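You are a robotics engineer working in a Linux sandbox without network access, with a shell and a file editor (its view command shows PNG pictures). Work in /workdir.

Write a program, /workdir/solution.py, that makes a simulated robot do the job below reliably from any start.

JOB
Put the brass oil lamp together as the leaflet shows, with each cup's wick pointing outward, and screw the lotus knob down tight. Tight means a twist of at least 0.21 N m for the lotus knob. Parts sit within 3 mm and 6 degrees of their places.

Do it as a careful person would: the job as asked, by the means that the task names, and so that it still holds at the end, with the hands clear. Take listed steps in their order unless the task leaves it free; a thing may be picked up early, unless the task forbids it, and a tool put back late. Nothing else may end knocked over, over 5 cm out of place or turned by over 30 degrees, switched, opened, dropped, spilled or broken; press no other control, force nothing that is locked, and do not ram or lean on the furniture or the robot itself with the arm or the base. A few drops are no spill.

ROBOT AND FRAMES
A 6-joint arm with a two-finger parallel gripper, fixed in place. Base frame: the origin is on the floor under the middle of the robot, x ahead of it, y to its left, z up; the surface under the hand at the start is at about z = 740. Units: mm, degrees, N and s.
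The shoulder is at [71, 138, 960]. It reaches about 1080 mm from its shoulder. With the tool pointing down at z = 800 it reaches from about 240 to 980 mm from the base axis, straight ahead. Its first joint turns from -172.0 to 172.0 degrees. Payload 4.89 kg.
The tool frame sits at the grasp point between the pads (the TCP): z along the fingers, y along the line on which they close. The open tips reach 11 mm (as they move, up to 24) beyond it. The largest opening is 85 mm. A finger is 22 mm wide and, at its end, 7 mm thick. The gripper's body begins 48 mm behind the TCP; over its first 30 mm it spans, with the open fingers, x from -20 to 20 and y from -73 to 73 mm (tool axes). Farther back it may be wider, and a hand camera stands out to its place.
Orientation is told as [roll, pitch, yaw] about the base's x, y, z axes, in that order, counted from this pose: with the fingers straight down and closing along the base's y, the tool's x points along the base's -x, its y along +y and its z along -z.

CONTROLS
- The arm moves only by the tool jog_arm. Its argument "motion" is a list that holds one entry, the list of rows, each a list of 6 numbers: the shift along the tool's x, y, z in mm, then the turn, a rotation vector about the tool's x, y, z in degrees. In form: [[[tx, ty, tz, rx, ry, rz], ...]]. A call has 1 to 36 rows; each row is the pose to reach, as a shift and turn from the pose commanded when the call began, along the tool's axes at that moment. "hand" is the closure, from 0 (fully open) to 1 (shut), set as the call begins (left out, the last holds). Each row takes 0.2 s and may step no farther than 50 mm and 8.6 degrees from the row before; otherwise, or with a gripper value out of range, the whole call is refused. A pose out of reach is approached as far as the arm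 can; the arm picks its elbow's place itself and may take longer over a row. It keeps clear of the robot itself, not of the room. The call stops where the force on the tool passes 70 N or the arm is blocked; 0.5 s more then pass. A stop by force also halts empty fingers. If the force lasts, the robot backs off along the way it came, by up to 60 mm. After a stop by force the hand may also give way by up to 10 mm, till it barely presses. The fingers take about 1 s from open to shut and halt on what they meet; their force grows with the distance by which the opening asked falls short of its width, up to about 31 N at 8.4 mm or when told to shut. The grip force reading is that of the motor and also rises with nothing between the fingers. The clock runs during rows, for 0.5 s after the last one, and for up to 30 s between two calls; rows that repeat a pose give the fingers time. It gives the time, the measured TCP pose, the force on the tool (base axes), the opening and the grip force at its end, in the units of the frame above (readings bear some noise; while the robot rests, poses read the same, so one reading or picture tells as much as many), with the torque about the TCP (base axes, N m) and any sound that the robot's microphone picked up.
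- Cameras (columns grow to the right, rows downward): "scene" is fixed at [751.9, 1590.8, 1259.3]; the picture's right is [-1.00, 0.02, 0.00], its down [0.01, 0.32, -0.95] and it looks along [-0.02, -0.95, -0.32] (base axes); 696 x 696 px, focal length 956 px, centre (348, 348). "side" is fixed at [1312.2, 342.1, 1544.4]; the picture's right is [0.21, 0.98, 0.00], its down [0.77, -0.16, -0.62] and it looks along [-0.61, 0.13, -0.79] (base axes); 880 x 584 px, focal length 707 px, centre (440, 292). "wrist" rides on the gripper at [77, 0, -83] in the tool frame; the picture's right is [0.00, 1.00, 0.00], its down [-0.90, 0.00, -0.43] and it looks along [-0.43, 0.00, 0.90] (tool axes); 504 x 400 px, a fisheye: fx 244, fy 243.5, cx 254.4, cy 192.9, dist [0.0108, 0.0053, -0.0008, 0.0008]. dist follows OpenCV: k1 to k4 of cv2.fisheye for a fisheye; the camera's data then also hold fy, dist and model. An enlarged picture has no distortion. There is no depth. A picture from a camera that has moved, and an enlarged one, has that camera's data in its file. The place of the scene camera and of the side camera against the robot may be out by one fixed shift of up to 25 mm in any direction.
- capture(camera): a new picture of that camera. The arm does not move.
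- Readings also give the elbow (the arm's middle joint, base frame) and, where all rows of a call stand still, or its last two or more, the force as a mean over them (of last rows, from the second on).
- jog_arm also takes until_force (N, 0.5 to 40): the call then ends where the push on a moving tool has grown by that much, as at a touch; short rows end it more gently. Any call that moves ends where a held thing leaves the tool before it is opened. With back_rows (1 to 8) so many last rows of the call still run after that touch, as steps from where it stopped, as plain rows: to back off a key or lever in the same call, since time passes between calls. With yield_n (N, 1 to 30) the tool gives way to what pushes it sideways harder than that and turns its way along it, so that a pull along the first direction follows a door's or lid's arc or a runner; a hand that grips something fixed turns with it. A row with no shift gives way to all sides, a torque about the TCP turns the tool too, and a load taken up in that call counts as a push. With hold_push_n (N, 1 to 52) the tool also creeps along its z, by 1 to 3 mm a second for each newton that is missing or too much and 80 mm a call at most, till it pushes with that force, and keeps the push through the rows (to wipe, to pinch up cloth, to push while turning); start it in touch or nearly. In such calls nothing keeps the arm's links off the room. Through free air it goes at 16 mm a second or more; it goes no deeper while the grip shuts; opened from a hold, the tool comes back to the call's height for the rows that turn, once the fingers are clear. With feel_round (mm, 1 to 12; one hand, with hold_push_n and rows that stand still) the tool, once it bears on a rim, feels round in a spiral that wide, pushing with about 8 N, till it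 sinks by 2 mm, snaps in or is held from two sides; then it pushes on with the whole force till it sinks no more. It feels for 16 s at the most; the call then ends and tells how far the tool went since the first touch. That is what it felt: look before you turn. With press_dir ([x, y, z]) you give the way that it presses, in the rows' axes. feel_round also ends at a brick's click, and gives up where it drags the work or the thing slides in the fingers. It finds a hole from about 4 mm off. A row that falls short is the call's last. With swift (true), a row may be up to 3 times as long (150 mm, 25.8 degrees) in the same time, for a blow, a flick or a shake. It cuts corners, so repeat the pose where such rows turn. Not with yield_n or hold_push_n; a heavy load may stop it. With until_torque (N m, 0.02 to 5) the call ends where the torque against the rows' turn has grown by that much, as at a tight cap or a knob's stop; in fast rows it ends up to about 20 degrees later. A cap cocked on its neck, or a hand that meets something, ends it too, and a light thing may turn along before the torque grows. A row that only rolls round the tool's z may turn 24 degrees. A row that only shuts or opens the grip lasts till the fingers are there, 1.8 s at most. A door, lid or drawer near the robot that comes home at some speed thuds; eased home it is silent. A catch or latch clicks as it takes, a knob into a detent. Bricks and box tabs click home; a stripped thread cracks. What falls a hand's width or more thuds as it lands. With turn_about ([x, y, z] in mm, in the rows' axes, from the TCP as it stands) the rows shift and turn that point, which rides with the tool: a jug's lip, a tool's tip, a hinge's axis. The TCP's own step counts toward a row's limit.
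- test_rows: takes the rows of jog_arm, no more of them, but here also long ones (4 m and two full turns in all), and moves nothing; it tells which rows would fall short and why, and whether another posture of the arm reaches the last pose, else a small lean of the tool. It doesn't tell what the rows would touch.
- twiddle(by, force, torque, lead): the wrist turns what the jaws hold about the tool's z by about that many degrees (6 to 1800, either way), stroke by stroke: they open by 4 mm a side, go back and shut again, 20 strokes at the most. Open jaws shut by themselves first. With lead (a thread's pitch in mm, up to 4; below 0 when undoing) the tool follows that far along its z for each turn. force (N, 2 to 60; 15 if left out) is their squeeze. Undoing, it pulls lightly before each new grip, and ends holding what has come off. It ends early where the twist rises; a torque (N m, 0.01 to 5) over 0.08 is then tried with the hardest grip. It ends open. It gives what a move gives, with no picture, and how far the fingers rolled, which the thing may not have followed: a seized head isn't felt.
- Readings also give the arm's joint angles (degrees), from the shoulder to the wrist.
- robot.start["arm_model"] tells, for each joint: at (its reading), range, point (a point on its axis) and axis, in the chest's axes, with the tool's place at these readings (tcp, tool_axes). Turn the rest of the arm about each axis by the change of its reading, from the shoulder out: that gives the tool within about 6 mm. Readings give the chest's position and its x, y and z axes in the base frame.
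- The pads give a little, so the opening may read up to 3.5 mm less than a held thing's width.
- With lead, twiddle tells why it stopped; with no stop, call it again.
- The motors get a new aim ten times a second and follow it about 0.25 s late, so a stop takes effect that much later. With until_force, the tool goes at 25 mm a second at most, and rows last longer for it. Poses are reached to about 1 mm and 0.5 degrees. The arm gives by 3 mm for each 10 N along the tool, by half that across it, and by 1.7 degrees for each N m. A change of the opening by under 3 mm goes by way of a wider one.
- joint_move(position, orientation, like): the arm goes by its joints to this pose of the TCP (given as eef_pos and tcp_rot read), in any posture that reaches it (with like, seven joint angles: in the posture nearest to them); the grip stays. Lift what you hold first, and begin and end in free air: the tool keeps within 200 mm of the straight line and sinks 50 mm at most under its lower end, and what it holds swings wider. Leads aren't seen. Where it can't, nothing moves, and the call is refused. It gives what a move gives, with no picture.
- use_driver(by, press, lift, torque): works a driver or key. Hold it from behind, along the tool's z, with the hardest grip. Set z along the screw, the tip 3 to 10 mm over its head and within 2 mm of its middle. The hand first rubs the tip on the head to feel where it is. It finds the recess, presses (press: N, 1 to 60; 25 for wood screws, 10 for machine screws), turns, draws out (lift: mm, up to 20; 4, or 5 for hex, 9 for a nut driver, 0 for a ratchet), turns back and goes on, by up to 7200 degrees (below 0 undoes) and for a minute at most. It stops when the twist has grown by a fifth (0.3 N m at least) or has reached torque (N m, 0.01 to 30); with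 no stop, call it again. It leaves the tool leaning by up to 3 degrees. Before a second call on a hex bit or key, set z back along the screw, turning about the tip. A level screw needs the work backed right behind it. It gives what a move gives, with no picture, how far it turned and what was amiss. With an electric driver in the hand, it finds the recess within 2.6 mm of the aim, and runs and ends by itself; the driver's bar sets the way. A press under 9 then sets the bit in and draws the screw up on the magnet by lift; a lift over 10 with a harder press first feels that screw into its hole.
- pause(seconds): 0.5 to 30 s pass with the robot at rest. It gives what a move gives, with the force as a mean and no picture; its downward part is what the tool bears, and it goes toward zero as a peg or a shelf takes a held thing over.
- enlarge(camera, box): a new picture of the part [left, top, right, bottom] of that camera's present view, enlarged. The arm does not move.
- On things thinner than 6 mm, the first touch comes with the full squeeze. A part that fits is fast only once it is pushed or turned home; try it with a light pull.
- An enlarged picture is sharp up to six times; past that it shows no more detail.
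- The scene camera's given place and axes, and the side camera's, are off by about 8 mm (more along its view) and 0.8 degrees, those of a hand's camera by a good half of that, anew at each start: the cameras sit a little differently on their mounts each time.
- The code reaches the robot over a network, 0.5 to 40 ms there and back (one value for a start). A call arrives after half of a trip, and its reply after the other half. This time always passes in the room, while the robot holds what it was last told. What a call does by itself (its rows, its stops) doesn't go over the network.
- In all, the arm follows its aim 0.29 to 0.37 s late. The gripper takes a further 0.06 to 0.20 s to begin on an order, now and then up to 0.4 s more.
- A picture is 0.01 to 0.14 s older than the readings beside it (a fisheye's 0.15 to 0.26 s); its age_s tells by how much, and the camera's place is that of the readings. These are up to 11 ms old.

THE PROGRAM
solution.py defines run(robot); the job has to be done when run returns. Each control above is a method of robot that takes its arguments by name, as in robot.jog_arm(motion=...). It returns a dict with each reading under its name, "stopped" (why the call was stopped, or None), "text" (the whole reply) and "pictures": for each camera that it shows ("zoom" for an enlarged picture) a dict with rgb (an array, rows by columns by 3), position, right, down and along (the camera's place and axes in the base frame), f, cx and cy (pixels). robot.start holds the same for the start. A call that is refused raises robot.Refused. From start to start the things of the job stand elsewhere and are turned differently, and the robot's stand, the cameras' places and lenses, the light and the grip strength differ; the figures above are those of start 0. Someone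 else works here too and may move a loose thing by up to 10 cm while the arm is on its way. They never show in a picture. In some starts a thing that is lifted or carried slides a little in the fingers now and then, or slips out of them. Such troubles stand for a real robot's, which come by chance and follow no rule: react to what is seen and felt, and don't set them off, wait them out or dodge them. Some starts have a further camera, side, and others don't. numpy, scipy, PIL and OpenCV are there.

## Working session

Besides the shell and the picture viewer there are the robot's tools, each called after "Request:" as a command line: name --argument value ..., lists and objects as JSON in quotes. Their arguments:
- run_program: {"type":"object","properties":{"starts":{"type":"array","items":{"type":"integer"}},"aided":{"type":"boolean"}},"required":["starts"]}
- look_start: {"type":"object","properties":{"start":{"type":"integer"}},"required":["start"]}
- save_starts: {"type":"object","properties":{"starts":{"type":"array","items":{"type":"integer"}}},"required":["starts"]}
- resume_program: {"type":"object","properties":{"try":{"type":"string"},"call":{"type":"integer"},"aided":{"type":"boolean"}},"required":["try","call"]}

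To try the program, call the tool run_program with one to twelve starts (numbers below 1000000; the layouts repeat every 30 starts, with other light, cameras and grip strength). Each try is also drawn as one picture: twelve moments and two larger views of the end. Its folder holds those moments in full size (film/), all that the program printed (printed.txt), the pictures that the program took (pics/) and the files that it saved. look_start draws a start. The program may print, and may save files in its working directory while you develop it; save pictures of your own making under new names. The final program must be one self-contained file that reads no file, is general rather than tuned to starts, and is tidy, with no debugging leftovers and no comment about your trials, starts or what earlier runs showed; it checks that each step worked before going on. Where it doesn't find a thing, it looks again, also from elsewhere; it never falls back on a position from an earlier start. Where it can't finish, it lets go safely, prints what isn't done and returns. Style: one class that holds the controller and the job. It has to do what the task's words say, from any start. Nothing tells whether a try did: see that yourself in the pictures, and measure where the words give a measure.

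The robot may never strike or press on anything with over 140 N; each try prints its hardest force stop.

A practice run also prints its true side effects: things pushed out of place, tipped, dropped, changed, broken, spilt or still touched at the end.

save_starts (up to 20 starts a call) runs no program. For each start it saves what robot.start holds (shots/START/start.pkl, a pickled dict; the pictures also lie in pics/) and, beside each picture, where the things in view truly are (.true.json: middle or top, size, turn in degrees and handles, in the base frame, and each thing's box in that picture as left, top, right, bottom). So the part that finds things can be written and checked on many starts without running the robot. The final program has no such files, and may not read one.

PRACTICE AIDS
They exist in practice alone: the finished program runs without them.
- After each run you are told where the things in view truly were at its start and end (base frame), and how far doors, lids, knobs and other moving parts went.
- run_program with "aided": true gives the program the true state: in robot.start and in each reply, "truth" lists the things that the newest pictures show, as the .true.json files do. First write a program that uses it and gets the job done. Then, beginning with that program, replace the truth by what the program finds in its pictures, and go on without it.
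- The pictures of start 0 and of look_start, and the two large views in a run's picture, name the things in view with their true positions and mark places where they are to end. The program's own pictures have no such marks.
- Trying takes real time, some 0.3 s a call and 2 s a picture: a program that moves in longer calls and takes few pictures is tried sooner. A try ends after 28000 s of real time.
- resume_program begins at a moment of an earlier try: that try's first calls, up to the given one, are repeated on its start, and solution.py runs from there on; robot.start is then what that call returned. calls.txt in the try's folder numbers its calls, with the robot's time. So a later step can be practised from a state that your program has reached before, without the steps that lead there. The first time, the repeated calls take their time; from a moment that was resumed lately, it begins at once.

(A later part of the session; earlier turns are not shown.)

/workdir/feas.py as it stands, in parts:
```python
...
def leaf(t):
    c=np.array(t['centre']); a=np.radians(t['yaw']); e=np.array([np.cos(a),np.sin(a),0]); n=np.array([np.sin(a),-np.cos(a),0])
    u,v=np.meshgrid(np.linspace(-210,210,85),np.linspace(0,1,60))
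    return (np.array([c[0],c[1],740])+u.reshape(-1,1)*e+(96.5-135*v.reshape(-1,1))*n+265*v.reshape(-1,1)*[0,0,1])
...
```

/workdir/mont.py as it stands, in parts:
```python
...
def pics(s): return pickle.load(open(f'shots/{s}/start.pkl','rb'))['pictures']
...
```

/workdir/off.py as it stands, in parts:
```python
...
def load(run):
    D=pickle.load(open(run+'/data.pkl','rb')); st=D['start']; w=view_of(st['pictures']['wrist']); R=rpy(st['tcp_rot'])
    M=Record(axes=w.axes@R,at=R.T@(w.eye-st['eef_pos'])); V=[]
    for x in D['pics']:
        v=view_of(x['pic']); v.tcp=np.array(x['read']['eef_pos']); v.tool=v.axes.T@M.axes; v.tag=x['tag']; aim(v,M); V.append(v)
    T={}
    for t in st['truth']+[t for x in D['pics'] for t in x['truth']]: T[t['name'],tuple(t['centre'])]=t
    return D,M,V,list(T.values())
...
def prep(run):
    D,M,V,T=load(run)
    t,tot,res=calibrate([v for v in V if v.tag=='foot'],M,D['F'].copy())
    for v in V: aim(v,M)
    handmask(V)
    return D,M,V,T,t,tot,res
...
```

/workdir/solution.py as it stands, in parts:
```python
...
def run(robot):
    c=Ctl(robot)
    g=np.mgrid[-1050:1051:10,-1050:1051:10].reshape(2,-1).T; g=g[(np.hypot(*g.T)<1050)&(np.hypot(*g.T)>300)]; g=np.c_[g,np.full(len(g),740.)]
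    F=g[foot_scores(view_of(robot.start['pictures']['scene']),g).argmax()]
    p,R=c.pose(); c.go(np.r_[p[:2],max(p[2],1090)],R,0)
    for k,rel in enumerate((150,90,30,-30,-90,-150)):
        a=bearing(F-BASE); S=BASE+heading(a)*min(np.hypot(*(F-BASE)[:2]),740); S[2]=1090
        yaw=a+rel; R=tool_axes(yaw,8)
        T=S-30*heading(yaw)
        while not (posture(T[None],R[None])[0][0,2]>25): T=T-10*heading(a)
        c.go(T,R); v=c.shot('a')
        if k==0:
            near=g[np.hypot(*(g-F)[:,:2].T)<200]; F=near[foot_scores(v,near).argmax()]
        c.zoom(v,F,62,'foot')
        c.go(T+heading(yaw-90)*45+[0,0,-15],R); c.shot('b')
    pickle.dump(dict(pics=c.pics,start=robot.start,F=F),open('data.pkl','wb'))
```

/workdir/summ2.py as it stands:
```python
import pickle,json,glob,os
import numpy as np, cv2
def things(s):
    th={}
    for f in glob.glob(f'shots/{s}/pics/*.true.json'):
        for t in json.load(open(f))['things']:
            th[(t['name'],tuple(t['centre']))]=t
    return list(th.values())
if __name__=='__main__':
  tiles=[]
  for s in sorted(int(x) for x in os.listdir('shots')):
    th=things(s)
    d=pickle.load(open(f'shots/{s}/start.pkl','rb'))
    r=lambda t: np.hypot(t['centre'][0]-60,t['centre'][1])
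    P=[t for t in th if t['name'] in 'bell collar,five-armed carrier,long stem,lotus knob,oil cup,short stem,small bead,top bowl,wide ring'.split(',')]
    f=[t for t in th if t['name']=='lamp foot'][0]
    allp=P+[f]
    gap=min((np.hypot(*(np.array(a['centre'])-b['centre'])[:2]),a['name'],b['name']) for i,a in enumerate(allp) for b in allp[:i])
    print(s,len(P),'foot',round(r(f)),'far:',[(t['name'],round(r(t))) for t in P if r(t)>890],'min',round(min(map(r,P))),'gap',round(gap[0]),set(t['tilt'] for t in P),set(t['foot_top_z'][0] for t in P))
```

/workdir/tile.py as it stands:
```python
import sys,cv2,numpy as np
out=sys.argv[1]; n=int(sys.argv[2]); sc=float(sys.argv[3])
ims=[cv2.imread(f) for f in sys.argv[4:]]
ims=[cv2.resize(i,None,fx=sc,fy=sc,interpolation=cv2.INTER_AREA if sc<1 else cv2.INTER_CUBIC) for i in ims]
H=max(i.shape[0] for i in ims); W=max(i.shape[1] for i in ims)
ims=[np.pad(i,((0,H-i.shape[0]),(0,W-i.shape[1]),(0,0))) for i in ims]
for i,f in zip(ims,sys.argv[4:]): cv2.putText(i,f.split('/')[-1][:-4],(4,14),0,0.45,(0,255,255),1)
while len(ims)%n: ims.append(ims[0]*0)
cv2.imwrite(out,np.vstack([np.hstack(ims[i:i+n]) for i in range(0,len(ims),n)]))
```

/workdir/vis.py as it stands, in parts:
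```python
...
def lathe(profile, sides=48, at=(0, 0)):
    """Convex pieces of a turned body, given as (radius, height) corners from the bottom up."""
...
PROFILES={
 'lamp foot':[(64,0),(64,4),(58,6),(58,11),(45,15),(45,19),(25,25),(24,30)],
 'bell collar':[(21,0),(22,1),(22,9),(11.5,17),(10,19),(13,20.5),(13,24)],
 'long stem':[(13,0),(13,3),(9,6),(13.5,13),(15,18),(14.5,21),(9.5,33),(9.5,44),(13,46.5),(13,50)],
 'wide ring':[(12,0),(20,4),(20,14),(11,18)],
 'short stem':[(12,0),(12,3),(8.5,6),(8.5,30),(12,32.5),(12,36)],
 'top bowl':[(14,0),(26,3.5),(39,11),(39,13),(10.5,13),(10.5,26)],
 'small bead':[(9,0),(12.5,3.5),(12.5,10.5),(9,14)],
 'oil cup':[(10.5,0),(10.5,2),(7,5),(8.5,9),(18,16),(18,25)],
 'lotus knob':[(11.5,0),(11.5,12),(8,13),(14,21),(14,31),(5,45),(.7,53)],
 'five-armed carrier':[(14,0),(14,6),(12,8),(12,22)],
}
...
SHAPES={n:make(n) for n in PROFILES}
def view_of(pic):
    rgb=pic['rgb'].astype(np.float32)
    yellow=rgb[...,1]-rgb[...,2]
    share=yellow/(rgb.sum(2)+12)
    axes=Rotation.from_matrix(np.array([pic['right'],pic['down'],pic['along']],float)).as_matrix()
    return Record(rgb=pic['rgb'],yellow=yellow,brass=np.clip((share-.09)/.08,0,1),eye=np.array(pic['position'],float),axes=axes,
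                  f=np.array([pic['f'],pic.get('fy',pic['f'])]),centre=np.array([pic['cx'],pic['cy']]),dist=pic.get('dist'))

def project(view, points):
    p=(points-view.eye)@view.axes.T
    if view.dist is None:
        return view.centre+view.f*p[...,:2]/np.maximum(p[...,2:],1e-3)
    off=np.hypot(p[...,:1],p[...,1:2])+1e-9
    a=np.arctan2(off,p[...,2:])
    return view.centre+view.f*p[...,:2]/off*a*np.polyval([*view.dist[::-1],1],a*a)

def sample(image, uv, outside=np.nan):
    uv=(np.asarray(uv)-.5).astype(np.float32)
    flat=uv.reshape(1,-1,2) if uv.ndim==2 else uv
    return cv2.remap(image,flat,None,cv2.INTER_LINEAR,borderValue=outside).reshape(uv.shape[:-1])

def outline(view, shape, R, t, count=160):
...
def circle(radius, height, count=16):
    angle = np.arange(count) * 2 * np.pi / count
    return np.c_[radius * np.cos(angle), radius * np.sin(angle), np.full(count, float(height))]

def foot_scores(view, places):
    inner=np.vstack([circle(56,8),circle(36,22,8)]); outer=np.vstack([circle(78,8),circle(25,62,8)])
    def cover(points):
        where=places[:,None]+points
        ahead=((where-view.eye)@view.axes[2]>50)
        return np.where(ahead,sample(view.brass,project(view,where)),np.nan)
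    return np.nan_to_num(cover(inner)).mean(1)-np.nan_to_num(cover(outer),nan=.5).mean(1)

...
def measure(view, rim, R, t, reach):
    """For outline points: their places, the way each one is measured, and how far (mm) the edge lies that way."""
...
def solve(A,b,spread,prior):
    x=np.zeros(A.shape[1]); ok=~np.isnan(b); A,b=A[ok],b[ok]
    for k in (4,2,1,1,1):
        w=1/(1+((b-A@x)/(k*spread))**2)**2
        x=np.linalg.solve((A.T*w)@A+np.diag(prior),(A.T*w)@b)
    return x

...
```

View /workdir/v/a.png

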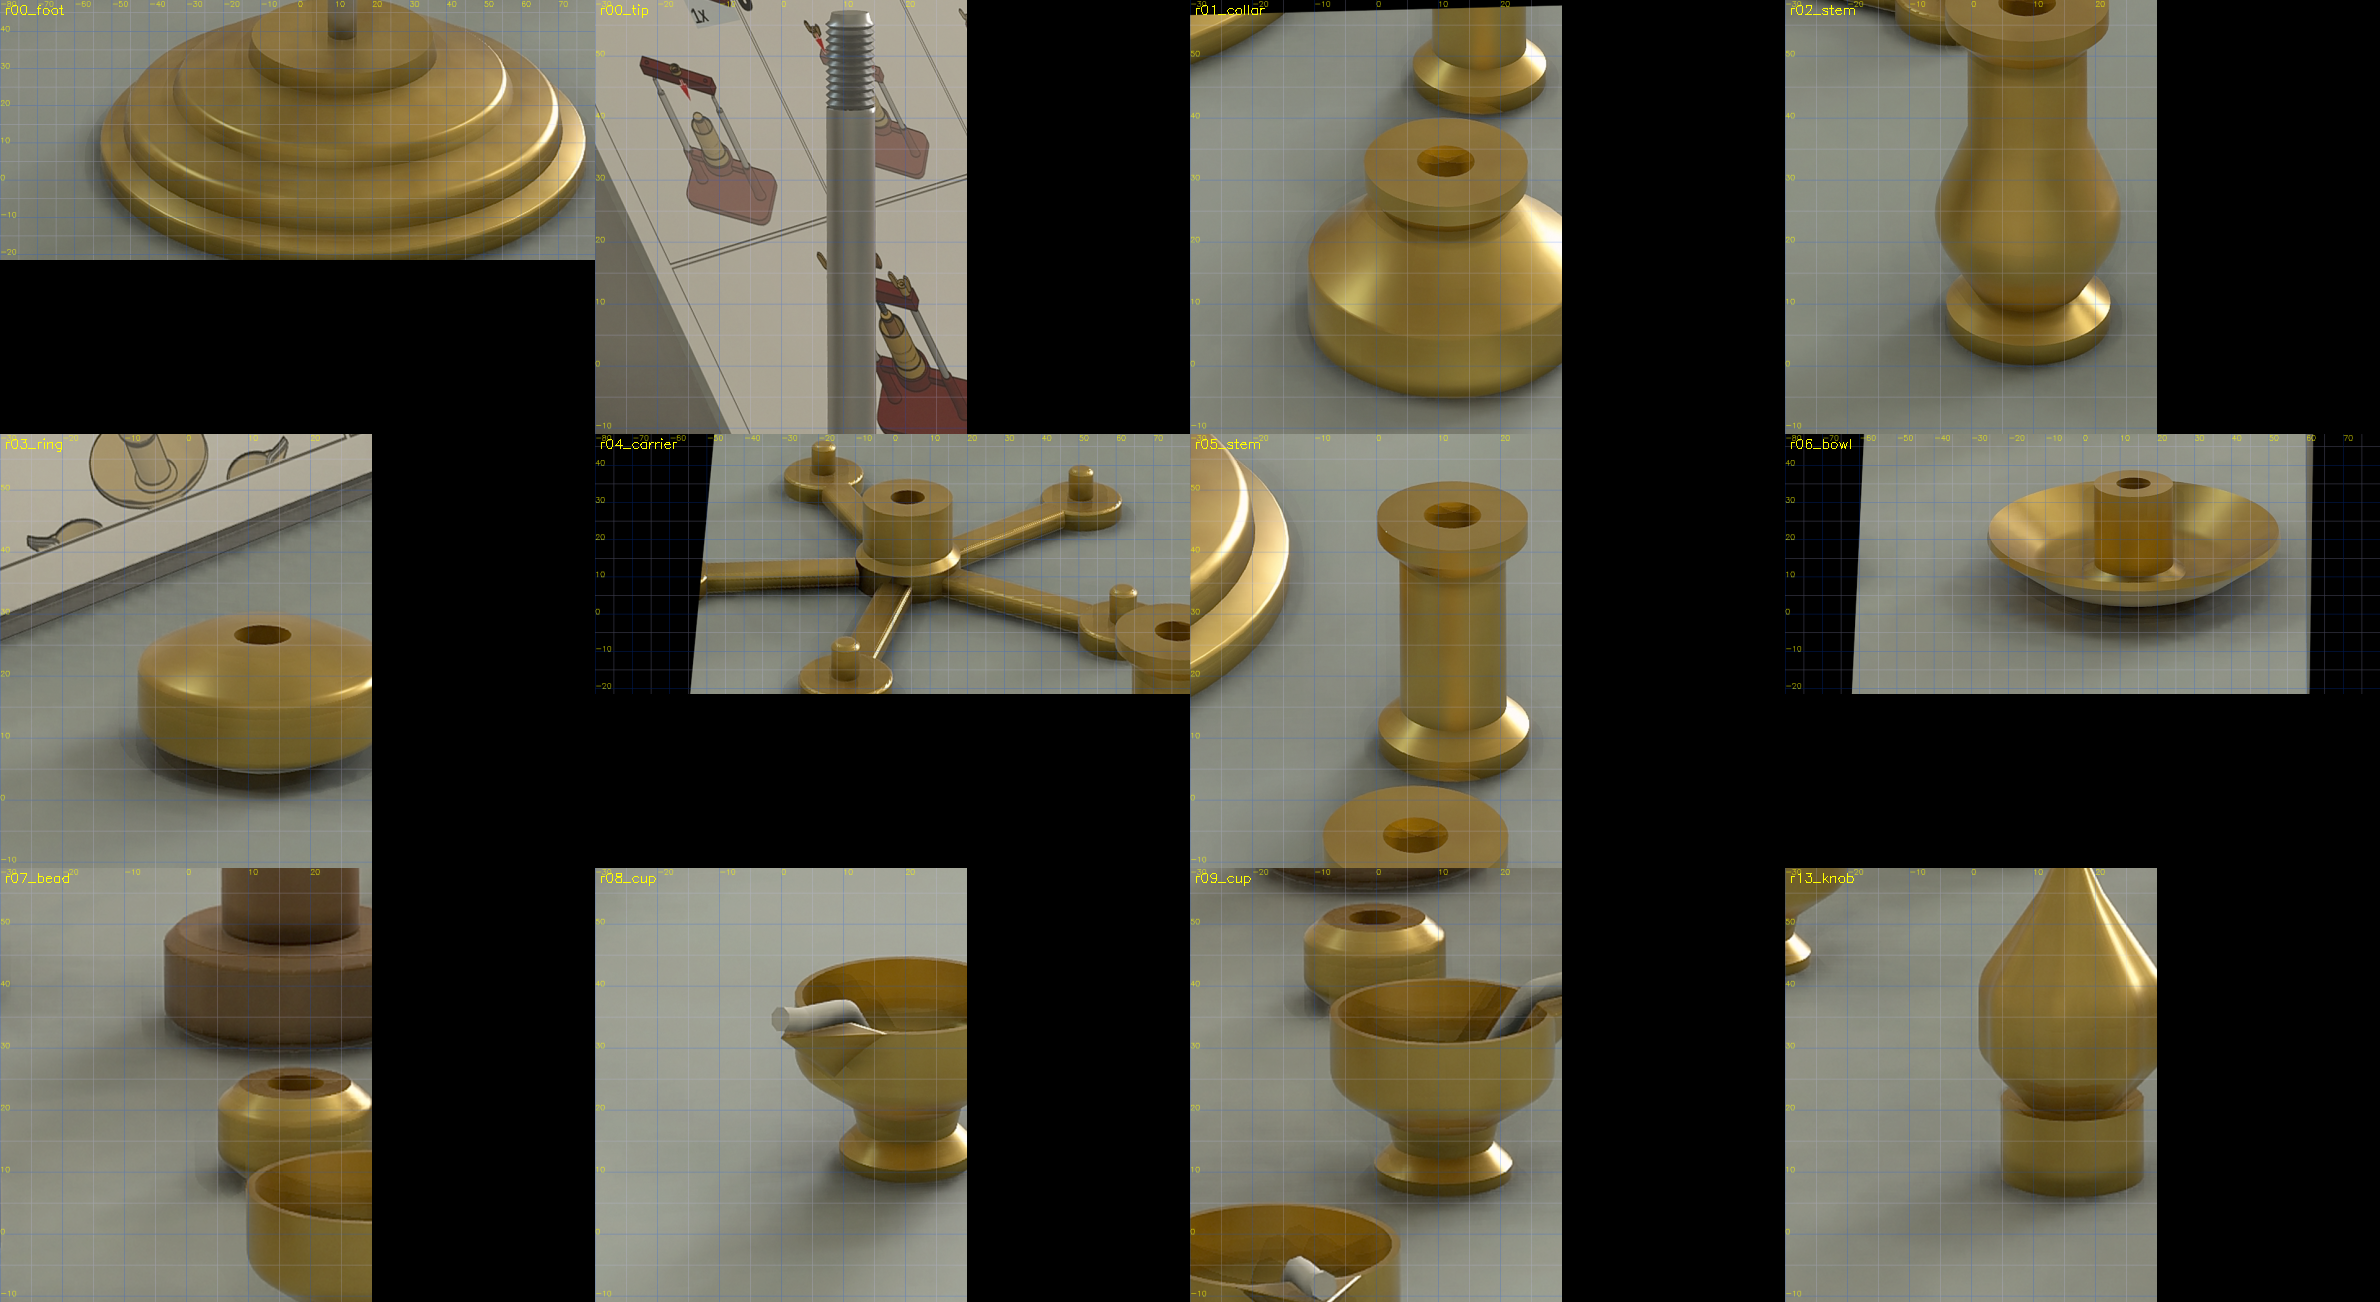

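```bash
cd /workdir && cat > st.py <<'EOF'
from off import *
from scipy.spatial import cKDTree
def stereo(a,b):
    along=b.eye-a.eye; base=np.linalg.norm(along); along=along/base
    ahead=a.axes[2]-along*(a.axes[2]@along); ahead/=np.linalg.norm(ahead); across=np.cross(ahead,along)
    step=1/260
    swing,side=np.mgrid[-.95:.95:step,-1.45:1.1:step]
    out=np.cos(swing)[...,None]*ahead+np.sin(swing)[...,None]*across
    look=out+np.tan(side)[...,None]*along
    def flat(v):
        g=cv2.cvtColor(v.rgb,cv2.COLOR_RGB2GRAY).astype(np.float32); g=np.sqrt(g/g.mean())*110; g[v.hidden]=np.nan
        return sample(g,project(v,v.eye+look))
    A,B=flat(a),flat(b)
    u8=lambda g: np.nan_to_num(g).clip(0,255).astype(np.uint8)
    d=cv2.StereoSGBM_create(0,96,5,P1=100,P2=900,disp12MaxDiff=1,uniquenessRatio=12,speckleWindowSize=60,speckleRange=1,mode=cv2.STEREO_SGBM_MODE_HH).compute(u8(A),u8(B))/16
    y,x=np.indices(d.shape)
    Bw=sample(B,np.dstack([x-d+.5,y+.5]))
    box=lambda g: cv2.GaussianBlur(g,(7,7),1.8)
    gx=lambda g: cv2.Sobel(cv2.GaussianBlur(g,(3,3),.7),-1,1,0)/8
    ga,gb=gx(A),gx(Bw)
    ok=(d>4)&(box(ga*gb)>.85*np.sqrt(box(ga*ga)*box(gb*gb)))&(np.abs(ga)>1.0)
    rho=base/(np.tan(side)-np.tan(side-d*step)+1e-9)
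    return a.eye+look[ok]*rho[ok,None]
if __name__=='__main__':
  from feas import leaf
  ims=[]
  for s in (0,5,6,9,15,16,17,22):
    D,M,V,T,F,tot,res=prep(f'runs/007_start{s}'); t0=time.time()
    C=[stereo(a,b) for a,b in zip([v for v in V if v.tag=='a'],[v for v in V if v.tag=='b'])]
    C=[c[(c[:,2]>F[2]+15)&(np.hypot(*(c-F)[:,:2].T)<800)] for c in C]
    trees=[cKDTree(c) for c in C]; allp=np.vstack(C)
    votes=sum(t.query(allp,distance_upper_bound=8)[0]<8 for t in trees)
    P=allp[votes>=2]
    P=P[cKDTree(P).query_ball_point(P,12,return_length=True)>=10]
    print(s,len(allp),len(P),time.time()-t0)
    im=np.zeros((600,600,3),np.uint8); P=P[np.argsort(P[:,2])]
    col=cv2.applyColorMap(np.clip((P[:,2]-740)/330*255,0,255).astype(np.uint8)[:,None],cv2.COLORMAP_JET)[:,0]
    px=lambda p: np.clip(((p[...,:2]-F[:2])/2.4+300).astype(int),0,599)
    u=px(P); im[u[:,0],u[:,1]]=col
    for t in T:
        if t['name']=='leaflet':
            L=leaf(t); q=px(L[[0,84,-1,-85]])[:,::-1]; cv2.polylines(im,[q.astype(np.int32)],True,(255,255,255),1)
    cv2.circle(im,tuple(px(np.array([60.,0,0]))[::-1].tolist()),30,(255,255,255))
    cv2.imwrite(f'v/c{s}.png',im)
EOF
sed -i 's/^for s in sorted(int(x) for x in os.listdir(.shots.)):/for s in (sorted(int(x) for x in os.listdir("shots")) if __name__=="__main__" else []):/' feas.py
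python3 st.py && python3 tile.py v/a.png 4 0.85 v/c{0,5,6,9,15,16,17,22}.png
```

```text
0 93648 72478 3.5286197662353516
5 83481 69181 3.652702808380127
6 98950 83795 3.7974891662597656
9 72437 56461 4.238401412963867
15 74154 61947 3.396449327468872
16 90038 77777 3.6070716381073
17 95923 73539 3.511401414871216
22 82750 65005 3.014427423477173
```

View /workdir/v/a.png

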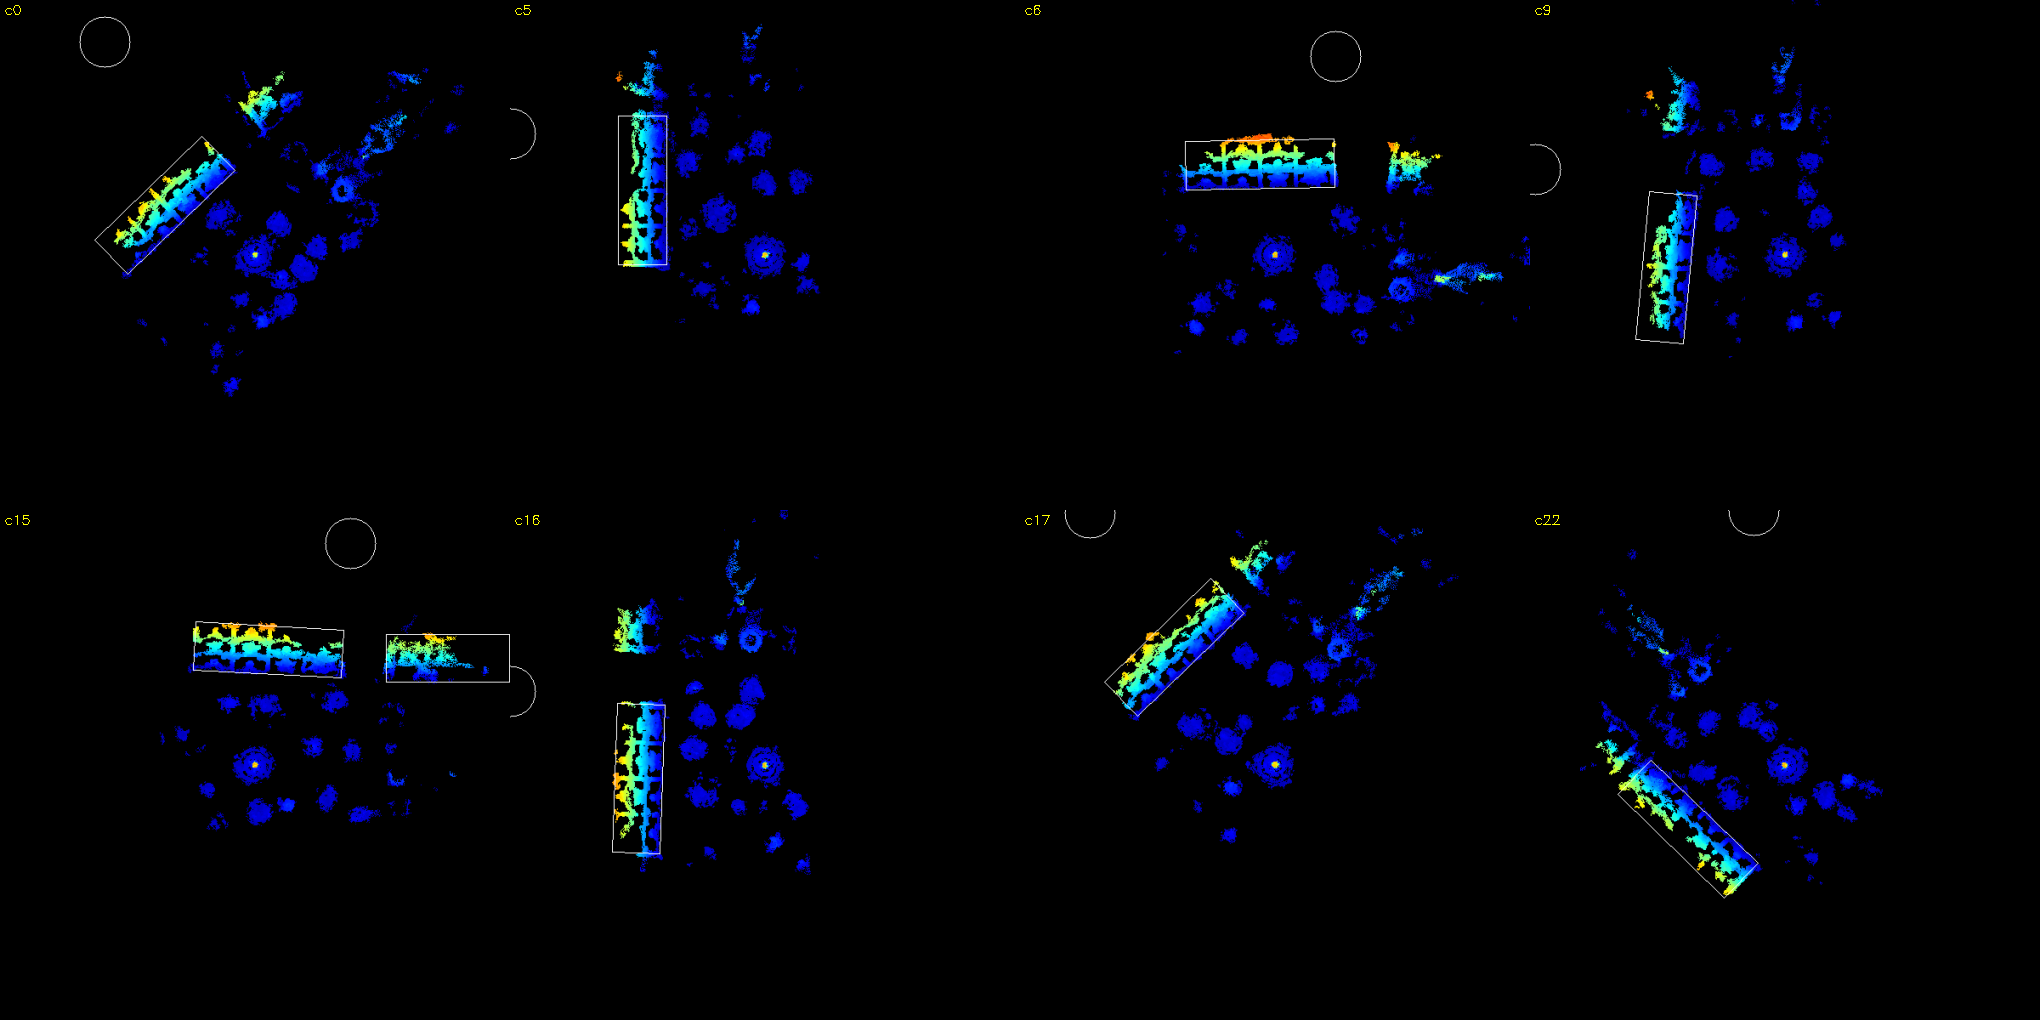

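```bash
cd /workdir
cat > geo.py <<'EOF'
import numpy as np
from scipy.spatial import cKDTree
from scipy.spatial.transform import Rotation

UP = np.array([0, 0, 1.])
DOWN = np.diag([-1., 1, -1])
SHOULDER = np.array([60, 0, 960.])


def turn(vector):
    return Rotation.from_rotvec(vector, degrees=True).as_matrix()


def rotvec(axes):
    return Rotation.from_matrix(axes).as_rotvec(degrees=True)


def wrap(angle):
    return (np.asarray(angle) + 180) % 360 - 180


def bearing(vector):
    return np.degrees(np.arctan2(vector[..., 1], vector[..., 0]))


def heading(angle):
    angle = np.radians(angle)
    return np.stack([np.cos(angle), np.sin(angle), 0 * angle], -1)


def span(vector):
    """Length of a vector as seen from above."""
    return np.hypot(vector[..., 0], vector[..., 1])


def tool_axes(yaw, tilt):
    """Tool axes with the fingers leaning by tilt towards the bearing yaw and the camera behind them."""
    yaw, tilt = np.broadcast_arrays(yaw, tilt)
    return Rotation.from_euler('ZY', np.stack([yaw, -tilt], -1), degrees=True).as_matrix() @ DOWN


def posture(places, axes):
    """For tool poses: swing, elbow and roll angles, and the arm's links as balls (centres, radii)."""
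    z = axes[:, :, 2]
    wrist = places - 242 * z - SHOULDER
    swing = bearing(wrist) - np.degrees(np.arcsin(np.clip(134 / span(wrist), -1, 1)))
    out, side = heading(swing), heading(swing + 90)
    link = np.cross(z, side)
    link /= np.linalg.norm(link, axis=1, keepdims=True)
    fore = wrist - 100 * link
    r, h = (fore * out).sum(1), fore[:, 2]
    bend = np.arccos(np.clip((r * r + h * h - 425 ** 2 - 392 ** 2) / (2 * 425 * 392), -1, 1))
    lean = np.arctan2(r, h) - np.arctan2(392 * np.sin(bend), 425 + 392 * np.cos(bend))
    elbow = 425 * (np.sin(lean)[:, None] * out + np.cos(lean)[:, None] * UP)
    x = axes[:, :, 0]
    roll = np.arctan2((np.cross(x, link) * z).sum(1), -(link * x).sum(1))
    links = [(138 * side, elbow * .94 + 138 * side, 50, 14), (elbow + 27 * side, elbow + 147 * side, 55, 5),
             (elbow + 7 * side, fore - 127 * side, 38, 14), (fore - 147 * side, fore, 40, 6),
             (fore - 10 * link, wrist + 10 * link, 40, 5), (wrist - 20 * z, wrist + 110 * z, 40, 6)]
    centres = np.concatenate([np.linspace(a, b, n, axis=1) for a, b, _, n in links], 1) + SHOULDER
    radii = np.concatenate([np.full(n, radius) for _, _, radius, n in links])
    return swing, np.degrees(bend), np.degrees(roll), centres, radii


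def finger_tip(width):
    """How far the finger tips reach beyond the TCP at this opening."""
    return np.sqrt(57.5 ** 2 - (width / 2 - 5.5) ** 2) - 33


def hand(width):
    """The hand as balls in the tool frame: x, y, z, radius and the room wanted round each."""
    y, tip = width / 2, finger_tip(width)
    knuckle = (y + 26, tip - 51)
    bars = []
    for s in (-1, 1):
        bars += [((x, s * (y + 3.5), tip - 3.5), (x, s * (y + 3.5), tip - 17), 3.5, 5) for x in (-7.5, 0, 7.5)]
        for x in (-6, 6):
            bars += [((x, s * (y + 6.5), tip - 24), (x, s * (y + 8), tip - 44), 7, 6),
                     ((x, s * (y + 16), tip - 47), (x, s * knuckle[0], knuckle[1]), 7, 8),
                     ((x, s * knuckle[0], knuckle[1] - 12), (x, s * 60, -80), 9, 8)]
        bars += [((x, s * (y + 8), tip - 44), (x, s * 16, -66), 6, 6) for x in (-14, 14)]
    bars += [((0, -24, -82), (0, 24, -82), 22, 6), ((0, 0, -112), (0, 0, -130), 39, 6),
             ((-49, -12, -87), (-49, 12, -87), 5, 6), ((-39, 0, -99), (-39, 0, -106), 17, 6),
             ((82, 0, -94), (82, 0, -95), 19, 8), ((40, 0, -117), (66, 0, -104), 10, 8)]
    return np.array([(*p, radius, room) for a, b, radius, room in bars
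                     for p in np.linspace(a, b, 2 + int(np.linalg.norm(np.subtract(a, b)) / radius / 1.6))])


def leg(start, end, mm=30, degrees=6):
    """Poses from start to end, swinging round the robot and rolling the way that the wrist allows."""
    (p0, a0), (p1, a1) = start, end
    swing, _, roll, _, _ = posture(np.array([p0, p1]), np.array([a0, a1]))
    spin = bearing(a1[:, 1]) - bearing(a0[:, 1])
    spin += 360 * np.round((wrap(swing[1] - swing[0]) - (roll[1] - roll[0]) - spin) / 360)
    lean = rotvec(turn(-spin * UP) @ a1 @ a0.T)
    polar = np.array([(span(p - SHOULDER), bearing(p - SHOULDER), p[2]) for p in (p0, p1)])
    change = polar[1] - polar[0]
    change[1] = wrap(change[1])
    length = np.linalg.norm(change * [1, np.radians(polar[:, 0].max()), 1])
    count = int(1 + max(length / mm, np.hypot(spin, np.linalg.norm(lean)) / degrees))
    share = np.arange(1, count + 1)[:, None] / count
    radius, angle, z = (polar[0] + share * change).T
    places = SHOULDER * [1, 1, 0] + radius[:, None] * heading(angle) + z[:, None] * UP
    return places, turn(share * spin * UP) @ turn(share * lean) @ a0


def path(poses, **steps):
    legs = [leg(a, b, **steps) for a, b in zip(poses, poses[1:])]
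    return np.concatenate([p for p, _ in legs]), np.concatenate([a for _, a in legs])


def thinned(points, cell):
    return points[np.unique(np.round(points / cell), axis=0, return_index=True)[1]]


def leaflets(cloud, table, centre):
    """The leaning A3 sheets in a cloud, filled in to their full size, and the rest of the cloud."""
    random, sheets = np.random.default_rng(0), []
    for _ in range(3):
        high = cloud[cloud[:, 2] > table + 45]
        if len(high) < 100:
            break
        a, b, c = high[random.integers(len(high), size=(3, 1500))]
        normal = np.cross(b - a, c - a)
        normal /= np.linalg.norm(normal, axis=1, keepdims=True) + 1e-9
        votes = (np.abs(high @ normal.T - (a * normal).sum(1)) < 5).sum(0) * (np.abs(np.abs(normal[:, 2]) - .45) < .08)
        middle, normal = a[votes.argmax()], normal[votes.argmax()]
        for _ in range(3):
            edge = heading(bearing(normal) + 90)
            on = high[np.abs((high - middle) @ normal) < 6]
            on = on[np.argsort(on @ edge)]
            on = max(np.split(on, np.flatnonzero(np.diff(on @ edge) > 25) + 1), key=len)
            if len(on) < 80:
                return sheets, cloud
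            middle = on.mean(0)
            normal = np.linalg.svd(on - middle, full_matrices=False)[2][2]
        slope = np.cross(normal, edge)
        slope *= np.sign(slope[2]) / np.linalg.norm(slope)
        low, top = np.percentile((on - middle) @ edge, [.3, 99.7])
        if top - low < 50 or np.ptp(on[:, 2]) < 70:
            break
        unseen = max(420 - (top - low), 0)
        far = (middle - centre) @ edge > 0
        low, top = low - (min(unseen, 20) if far else unseen), top + (unseen if far else min(unseen, 20))
        foot = middle + slope * (table - middle[2]) / slope[2]
        along, rise = np.meshgrid(np.linspace(low, top, 70), np.linspace(0, 265 / slope[2], 50))
        sheets.append(foot + along.reshape(-1, 1) * edge + rise.reshape(-1, 1) * slope)
        cloud = cloud[cKDTree(sheets[-1]).query(cloud)[0] > 22]
    return sheets, cloud
EOF
cat > st2.py <<'EOF'
from st import *
from geo import *
from feas import leaf
import pickle
for s in (0,5,6,9,15,16,17,22):
    D,M,V,T,F,tot,res=prep(f'runs/007_start{s}')
    C=[stereo(a,b) for a,b in zip([v for v in V if v.tag=='a'],[v for v in V if v.tag=='b'])]
    C=[thinned(c[(c[:,2]>F[2]+15)&(span(c-F)<800)],3) for c in C]
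    allp=np.vstack(C)
    P=allp[sum(cKDTree(c).query(allp,distance_upper_bound=8)[0]<8 for c in C)>=2]
    P=thinned(P[cKDTree(P).query_ball_point(P,12,return_length=True)>=10],5)
    sh,rest=leaflets(P,F[2],F)
    print(s,len(P),len(rest),len(sh),round(F[2],1),(rest[:,2]>820).sum())
    for L in sh:
        c=L[[0,69,-1,-70]]; e=(c[1]-c[0]); sl=c[3]-c[0]
        out=f'   len {np.linalg.norm(e):.0f} lean {np.degrees(np.arcsin(sl[2]/np.linalg.norm(sl))):.1f} '
        for t in T:
            if t['name']=='leaflet' and span(np.array(t['centre'])-L.mean(0))<100:
                a=t['yaw']; out+=str(np.round((c-t['centre'])@np.array([heading(a),heading(a-90)]).T).tolist())
        print(out)
EOF
python3 st2.py
```

```text
0 15230 7474 3 741.3 167
   len 440 lean 60.8 [[-206.0, 109.0], [234.0, 92.0], [228.0, -57.0], [-212.0, -39.0]]
   len 440 lean 61.4 
   len 440 lean 52.5 
5 12821 6151 2 736.2 223
   len 433 lean 60.5 [[-215.0, 97.0], [219.0, 98.0], [219.0, -52.0], [-214.0, -53.0]]
   len 440 lean 61.5 
6 15352 6645 3 739.9 358
   len 429 lean 60.7 [[-215.0, 98.0], [214.0, 93.0], [212.0, -56.0], [-217.0, -51.0]]
   len 440 lean 61.0 
   len 440 lean 65.7 
9 11873 5834 2 738.0 173
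   len 440 lean 60.9 [[-205.0, 101.0], [235.0, 96.0], [234.0, -52.0], [-206.0, -47.0]]
   len 440 lean 59.9 
15 12726 5004 2 741.6 211
   len 424 lean 61.1 [[-213.0, 95.0], [211.0, 93.0], [211.0, -54.0], [-214.0, -52.0]]
   len 440 lean 58.7 [[203.0, 103.0], [-237.0, 100.0], [-236.0, -61.0], [204.0, -59.0]]
16 13356 6713 2 744.5 266
   len 434 lean 60.4 [[-217.0, 98.0], [217.0, 94.0], [216.0, -56.0], [-218.0, -52.0]]
   len 440 lean 60.1 
17 15963 8271 2 741.1 479
   len 425 lean 59.9 [[-209.0, 100.0], [216.0, 101.0], [216.0, -53.0], [-209.0, -53.0]]
   len 440 lean 62.9 
22 14252 7237 2 741.0 223
   len 558 lean 61.1 [[-217.0, 93.0], [341.0, 103.0], [344.0, -43.0], [-214.0, -53.0]]
   len 440 lean 66.4 
```

```bash
cd /workdir && python3 - <<'EOF'
s=open('geo.py').read()
s=s.replace("""        for _ in range(3):
            edge = heading""","""        for _ in range(10):
            edge = heading""").replace("if top - low < 50 or np.ptp(on[:, 2]) < 70:","if top - low < 50 or np.ptp(on[:, 2]) < 70 or abs(slope[2] - .87) > .05:")
s=s.replace("on = high[np.abs((high - middle) @ normal) < 6]","on = high[(np.abs((high - middle) @ normal) < 6) & (np.abs((high - middle) @ edge) < 260)]")
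open('geo.py','w').write(s)
EOF
python3 st2.py
cat > job.py <<'EOF'
GRIPS = {'bell collar': (44, 2), 'long stem': (26, 36), 'wide ring': (40, 2), 'five-armed carrier': (24, 9),
         'oil cup': (36, 12), 'short stem': (24, 24), 'top bowl': (21, 13), 'small bead': (25, 2), 'lotus knob': (28, 17)}
def skin(shape, cell=3):
    out=[]
    for piece in shape:
        faces=piece[ConvexHull(piece,qhull_options='QJ').simplices]
        n=int(np.ptp(piece,axis=0).max()/cell)+1
        w=np.array([(i,j,n-i-j) for i in range(n+1) for j in range(n+1-i)])/n
        out.append(thinned((w@faces).reshape(-1,3),cell))
    return thinned(np.vstack(out),cell)
from scipy.spatial import ConvexHull
SKINS={n:skin(s) for n,s in SHAPES.items()}
ROD=np.array([(x,y,z) for z in range(30,231,2) for x,y,_ in circle(4,0,8)])

class Job:
    def __init__(s,robot):
        s.robot=robot; s.state=robot.start; s.table=740.; s.pics=[]
        w=view_of(robot.start['pictures']['wrist']); p,R=s.pose()
        s.mount=Record(axes=w.axes@R,at=R.T@(w.eye-p)); s.nominal=s.mount.axes.copy()
        s.parts=[]; s.clutter=np.zeros((0,3)); s.foot=None; s.hidden=None
    def pose(s):
        return np.array(s.state['eef_pos'],float), Rotation.from_euler('xyz',s.state['tcp_rot'],degrees=True).as_matrix()@DOWN
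    def follow(s,P,R,rest=0,**kw):
        P=np.r_[P,[P[-1]]*rest] if rest else P; R=np.r_[R,[R[-1]]*rest] if rest else R
        i=0
        while i<len(P):
            p,A=s.pose(); n=min(36,len(P)-i)
            w=rotvec(A.T@R[i:i+n]); big=np.flatnonzero(np.linalg.norm(w,axis=1)>165)
            if len(big): n=big[0]
            s.state=s.robot.jog_arm(motion=[np.c_[(P[i:i+n]-p)@A,w[:n]].tolist()],**kw); i+=n
            if s.state['stopped']: print('stopped',s.state['stopped']); return False
        return True
    def go(s,p,R,rest=2,**kw): return s.follow(*leg(s.pose(),(p,R)),rest=rest,**kw)
    def aim(s,v):
        v.eye=v.tcp+v.tool@s.mount.at; v.axes=s.mount.axes@v.tool.T; return v
    def shot(s,tag,box=None):
        r=s.robot.capture(camera='wrist') if box is None else s.robot.enlarge(camera='wrist',box=box)
        pic=r['pictures']['wrist' if box is None else 'zoom']
        s.pics.append(dict(tag=tag,pic=pic,read={k:v for k,v in s.state.items() if k not in('pictures','truth')},truth=r.get('truth')))
        for t in r.get('truth') or []: s.truth[t['name'],tuple(t['centre'])]=t
        v=view_of(pic); v.tcp,v.tool=s.pose(); v.tag=tag
        if box is None: s.lens=v
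        else: v.crop=v.axes@v.tool@s.nominal.T
        return s.aim(v)
    def zoom(s,points,tag,pad=1.15):
        v=Record(**vars(s.lens)); v.tcp,v.tool=s.pose(); s.aim(v)
        uv=project(v,points); half=int(np.clip(np.ptp(uv,axis=0).max()/2*pad+4,42,200))
        u=np.clip((uv.min(0)+uv.max(0))/2,half,[504-half,400-half]).round().astype(int).tolist()
        return s.shot(tag,[u[0]-half,u[1]-half,u[0]+half,u[1]+half])
    def obstacles(s,but=None):
        pts=[s.clutter,SKINS['lamp foot']+s.foot,ROD+s.foot]+[SKINS[p.name]@p.axes.T+p.place for p in s.parts if p is not but]
        return cKDTree(np.vstack(pts))
    def room(s,tree,P,R,balls):
        swing,bend,roll,C,r=posture(P,R)
        ok=(bend>10)&(bend<150)&(np.abs(roll)<170)&(np.abs(swing)<168)
        score=np.full(len(P),-9.); P,R,C=P[ok],R[ok],C[ok]
        C=np.concatenate([C,P[:,None]+balls[:,:3]@R.transpose(0,2,1)],1); r=np.r_[r,balls[:,3]]; want=np.r_[np.full(len(r)-len(balls),20.),balls[:,4]]
        gap=np.minimum(tree.query(C,distance_upper_bound=110)[0],C[...,2]-s.table+np.where(want<7,20,0))-r
        score[ok]=np.minimum((gap/want).min(1),2)
        return score
    def travel(s,p,R,balls,but=None,**kw):
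        tree=s.obstacles(but); a,b=s.pose(),(p,R); balls=balls*[1,1,1,1,2]
        need=.9*min(1,*s.room(tree,np.array([a[0],p]),np.array([a[1],R]),balls))
        def judge(poses): return s.room(tree,*path(poses,mm=15,degrees=4),balls).min()
        rnd=np.random.default_rng(0); best=[a,b],judge([a,b]); k=0
        P,A=leg(a,b,10,2)
        while best[1]<need and k<150:
            k+=1; wide=min(k/40,1); vias=[]
            top=max(a[0][2],p[2])+rnd.uniform(-20,40+150*wide)
            for i in sorted(rnd.beta(.4,.4,2)):
                i=int(i*(len(P)-1)); q=P[i]+rnd.normal(0,70*wide,3); q[2]=top; vias.append((q,A[i]))
            poses=[a,*vias,b]; sc=judge(poses)
            if sc>best[1]: best=poses,sc
        if k: print('  path tries',k,round(best[1],2),round(need,2))
        return s.follow(*path(best[0]),rest=2,**kw)
    def grip_pose(s,name,place,yaw,tilt):
        width,floor=GRIPS[name]; R=tool_axes(yaw,tilt); tilt=np.asarray(tilt,float)[...,None]
        return place+UP*(floor+11*np.abs(np.sin(np.radians(tilt))))+heading(yaw)*np.clip(tilt/6,-6.5,6.5)-R[...,2]*finger_tip(width),R
    def calibrate(s,views):
        t=s.foot; M=s.mount; pri=np.array([0,0,1/4.,1/16.,1/16.,1/16.,4,4,4])*.5
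        for reach in (12,6,3,1.5,1):
            A,b=[],[]
            for v in views:
                s.aim(v); P,g,off,sc=measure(v,outline(v,SHAPES['lamp foot'],np.eye(3),t),np.eye(3),t,reach)
                A.append(np.c_[g,-g@v.tool,-np.cross(P-v.eye,g)@v.tool*np.pi/180]); b.append(off)
            A,b=np.vstack(A),np.concatenate(b)
            x=solve(A,b,reach/3,pri+1e-6)
            t=t+x[:3]; M.at=M.at+x[3:6]; M.axes=M.axes@turn(x[6:]).T
        s.foot=t; s.table=t[2]; print('foot',t.round(2),M.at.round(2),np.nanmedian(abs(b-A@x)).round(3))
    def survey(s):
        s.truth={}
        g=np.mgrid[-1050:1051:10,-1050:1051:10].reshape(2,-1).T; g=g[(np.hypot(*g.T)<1050)&(np.hypot(*g.T)>300)]; g=np.c_[g,np.full(len(g),740.)]
        F=g[foot_scores(view_of(s.robot.start['pictures']['scene']),g).argmax()]
        p,R=s.pose(); s.go(np.r_[p[:2],max(p[2],1090)],R,0); V=[]
        for k,rel in enumerate((150,90,30,-30,-90,-150)):
            a=bearing(F-SHOULDER); S=SHOULDER+heading(a)*min(span(F-SHOULDER),740); S[2]=1090
            yaw=a+rel; R=tool_axes(yaw,8); T=S-30*heading(yaw)
            while not (posture(T[None],R[None])[1][0]>25): T=T-10*heading(a)
            s.go(T,R); v=s.shot('a'); V.append(v)
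            if k==0:
                near=g[span(g-F)<200]; F=near[foot_scores(v,near).argmax()]
            V.append(s.zoom(circle(80,0)+F,'foot'))
            s.go(T+heading(yaw-90)*45+[0,0,-15],R); V.append(s.shot('b'))
        s.foot=F; s.footviews=[v for v in V if v.tag=='foot']; s.calibrate(s.footviews); F=s.foot
        raw=[s.aim(v) for v in V if v.dist is not None]
        mx=np.max([v.rgb.max(2) for v in raw],0); m=(mx<.75*np.median(mx)).astype(np.uint8); m[:215,60:440]=0
        m=cv2.dilate(m,np.ones((9,9)))>0
        for v in raw: v.brass[m]=np.nan; v.hidden=m
        C=[stereo(a,b) for a,b in zip(raw[::2],raw[1::2])]
        C=[thinned(c[(c[:,2]>F[2]+15)&(span(c-F)<800)],3) for c in C]; allp=np.vstack(C)
        P=allp[sum(cKDTree(c).query(allp,distance_upper_bound=8)[0]<8 for c in C)>=2]
        P=thinned(P[cKDTree(P).query_ball_point(P,12,return_length=True)>=10],5)
        sh,rest=leaflets(P,F[2],F)
        for t in list(s.truth.values())+[t for t in s.robot.start['truth'] if (t['name'],tuple(t['centre'])) not in s.truth]:
            if t['name'] in GRIPS:
                c=np.array([*t['centre'][:2],s.table])-(t['name']=='oil cup')*6.5*heading(t['yaw'])
                if t['name']=='five-armed carrier': c-=6.3*heading(t['yaw'])
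                s.parts.append(Record(name=t['name'],place=c,axes=turn(t['yaw']*UP)))
        rest=rest[s.obstacles().query(rest)[0]>22]
        col=np.vstack([np.c_[rest[:,:2],np.maximum(rest[:,2]-d,s.table+8)] for d in range(0,200,8)])
        s.clutter=np.vstack(sh+[thinned(col,6)])
        print(len(s.parts),'parts',len(rest),'clutter')
EOF
cat > exp.py <<'EOF'
import pickle
def run(robot):
    s=Job(robot); s.survey(); H=hand(85); seen=[]
    yaws=np.arange(0,360,10.)
    def spread(sc,n,need=1.):
        got=[]
        ok=yaws[sc>=need]
        while len(got)<n and len(ok):
            got.append(ok[0] if not got else ok[np.argmax(np.min(np.abs(wrap(ok[:,None]-np.array(got))),1))]); ok=ok[np.abs(wrap(ok-got[-1]))>35]
        return sorted(got,key=lambda y:wrap(y-bearing(s.foot-SHOULDER)))
    for z,tilt,back in ((255,36,10),(110,36,75)):
        R=tool_axes(yaws,tilt); P=s.foot+UP*z-back*heading(yaws)
        for y in spread(s.room(s.obstacles(),P,R,H),3):
            s.travel(s.foot+UP*z-back*heading(y),tool_axes(y,tilt),H); s.shot('raw')
            s.footviews.append(s.zoom(circle(66,0)+s.foot,'foot')); s.zoom(circle(10,225)+s.foot,'tip')
    s.calibrate(s.footviews)
    for p in s.parts:
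        if seen.count(p.name)>=1+(p.name=='oil cup'): continue
        seen.append(p.name); p.place[2]=s.table
        h=SKINS[p.name][:,2].max()
        for tilt,n,up,back in ((38,3,h/2+8,45+60*(p.name[0]=='f')),(0,1,h+45+40*(p.name[0]=='f'),0)):
            R=tool_axes(yaws,tilt); P=p.place+UP*up-back*heading(yaws); tree=s.obstacles()
            for y in spread(np.minimum(s.room(tree,P,R,H),s.room(tree,P+50*UP,R,H)),n):
                q=p.place+UP*up-back*heading(y); A=tool_axes(y,tilt)
                s.travel(q+60*UP,A,H); s.go(q,A); s.zoom(SKINS[p.name]@p.axes.T+p.place,(p.name,s.parts.index(p) if 0 else [id(x) for x in s.parts].index(id(p))),1.3); s.go(q+60*UP,A,0)
    pickle.dump(dict(pics=s.pics,start=robot.start,F=s.foot,parts=[vars(p) for p in s.parts],clutter=s.clutter),open('data.pkl','wb'))
EOF
sed -n '/^def stereo/,/^if __name__/p' st.py | head -n -1 > stereo_fn.py
cat geo.py vis.py stereo_fn.py job.py exp.py > solution.py; python3 -c "
import time;t=time.time()
import solution as S; print(time.time()-t,{k:len(v) for k,v in S.SKINS.items()},len(S.hand(85)))
import pickle,numpy as np
D=pickle.load(open('runs/007_start6/data.pkl','rb'))
for x in D['pics'][:3]:
    v=S.view_of(x['pic']); print(v.axes.round(3),v.f,v.centre)
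print([t for t in D['start']['truth'] if 'carrier' in t['name']])
"
```

```text
0 15230 8341 2 741.3 262
   len 440 lean 60.8 [[-206.0, 109.0], [234.0, 91.0], [228.0, -57.0], [-212.0, -39.0]]
   len 440 lean 62.1 
5 12821 6156 2 736.2 225
   len 433 lean 60.5 [[-215.0, 97.0], [218.0, 99.0], [219.0, -51.0], [-214.0, -53.0]]
   len 440 lean 61.4 
6 15352 6716 3 739.9 361
   len 429 lean 60.6 [[-215.0, 98.0], [214.0, 94.0], [212.0, -55.0], [-217.0, -51.0]]
   len 440 lean 59.8 
   len 440 lean 62.6 
9 11873 5824 2 738.0 176
   len 440 lean 61.0 [[-207.0, 99.0], [233.0, 99.0], [233.0, -48.0], [-207.0, -48.0]]
   len 440 lean 60.3 
15 12726 5003 2 741.6 210
   len 424 lean 61.1 [[-213.0, 95.0], [211.0, 93.0], [211.0, -54.0], [-214.0, -52.0]]
   len 440 lean 58.6 [[203.0, 103.0], [-237.0, 100.0], [-236.0, -62.0], [204.0, -58.0]]
16 13356 6716 2 744.5 266
   len 434 lean 60.4 [[-217.0, 98.0], [217.0, 95.0], [216.0, -56.0], [-218.0, -52.0]]
   len 440 lean 59.7 
17 15963 8273 2 741.1 478
   len 428 lean 59.1 [[-211.0, 100.0], [217.0, 105.0], [219.0, -53.0], [-209.0, -59.0]]
   len 440 lean 60.3 
22 14252 7603 2 741.0 427
   len 494 lean 61.2 [[-216.0, 93.0], [278.0, 99.0], [279.0, -46.0], [-215.0, -52.0]]
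   len 440 lean 66.1 
1.8020761013031006 {'lamp foot': 5916, 'bell collar': 743, 'long stem': 837, 'wide ring': 566, 'short stem': 484, 'top bowl': 1475, 'small bead': 250, 'oil cup': 560, 'lotus knob': 641, 'five-armed carrier': 1754} 100
[[-0.68  -0.734 -0.001]
 [-0.612  0.566  0.552]
 [-0.405  0.375 -0.834]] [244.  243.5] [254.4 192.9]
[[-0.68  -0.734 -0.   ]
 [-0.612  0.567  0.552]
 [-0.405  0.375 -0.834]] [694.4 694.4] [261.1 693.2]
[[-0.68  -0.733 -0.001]
 [-0.612  0.567  0.552]
 [-0.404  0.376 -0.834]] [244.  243.5] [254.4 192.9]
[{'name': 'five-armed carrier', 'centre': [551.0, -426.0, 751.0], 'size': [145.0, 139.0, 22.0], 'yaw': 111.0, 'tilt': 0, 'foot_top_z': [740.0, 762.0]}]
```

```bash
cd /workdir && python3 - <<'EOF'
s=open('job.py').read()
s=s.replace("        else: v.crop=v.axes@v.tool@s.nominal.T\n","").replace("""                if t['name']=='five-armed carrier': c-=6.3*heading(t['yaw'])\n""","")
s=s.replace("ROD=","SKINS['five-armed carrier']=skin(lathe([(82,0),(82,12),(14,12),(14,22)]))\nROD=")
open('job.py','w').write(s)
EOF
cat geo.py vis.py stereo_fn.py job.py exp.py > solution.py
```

```text
(no output)
```

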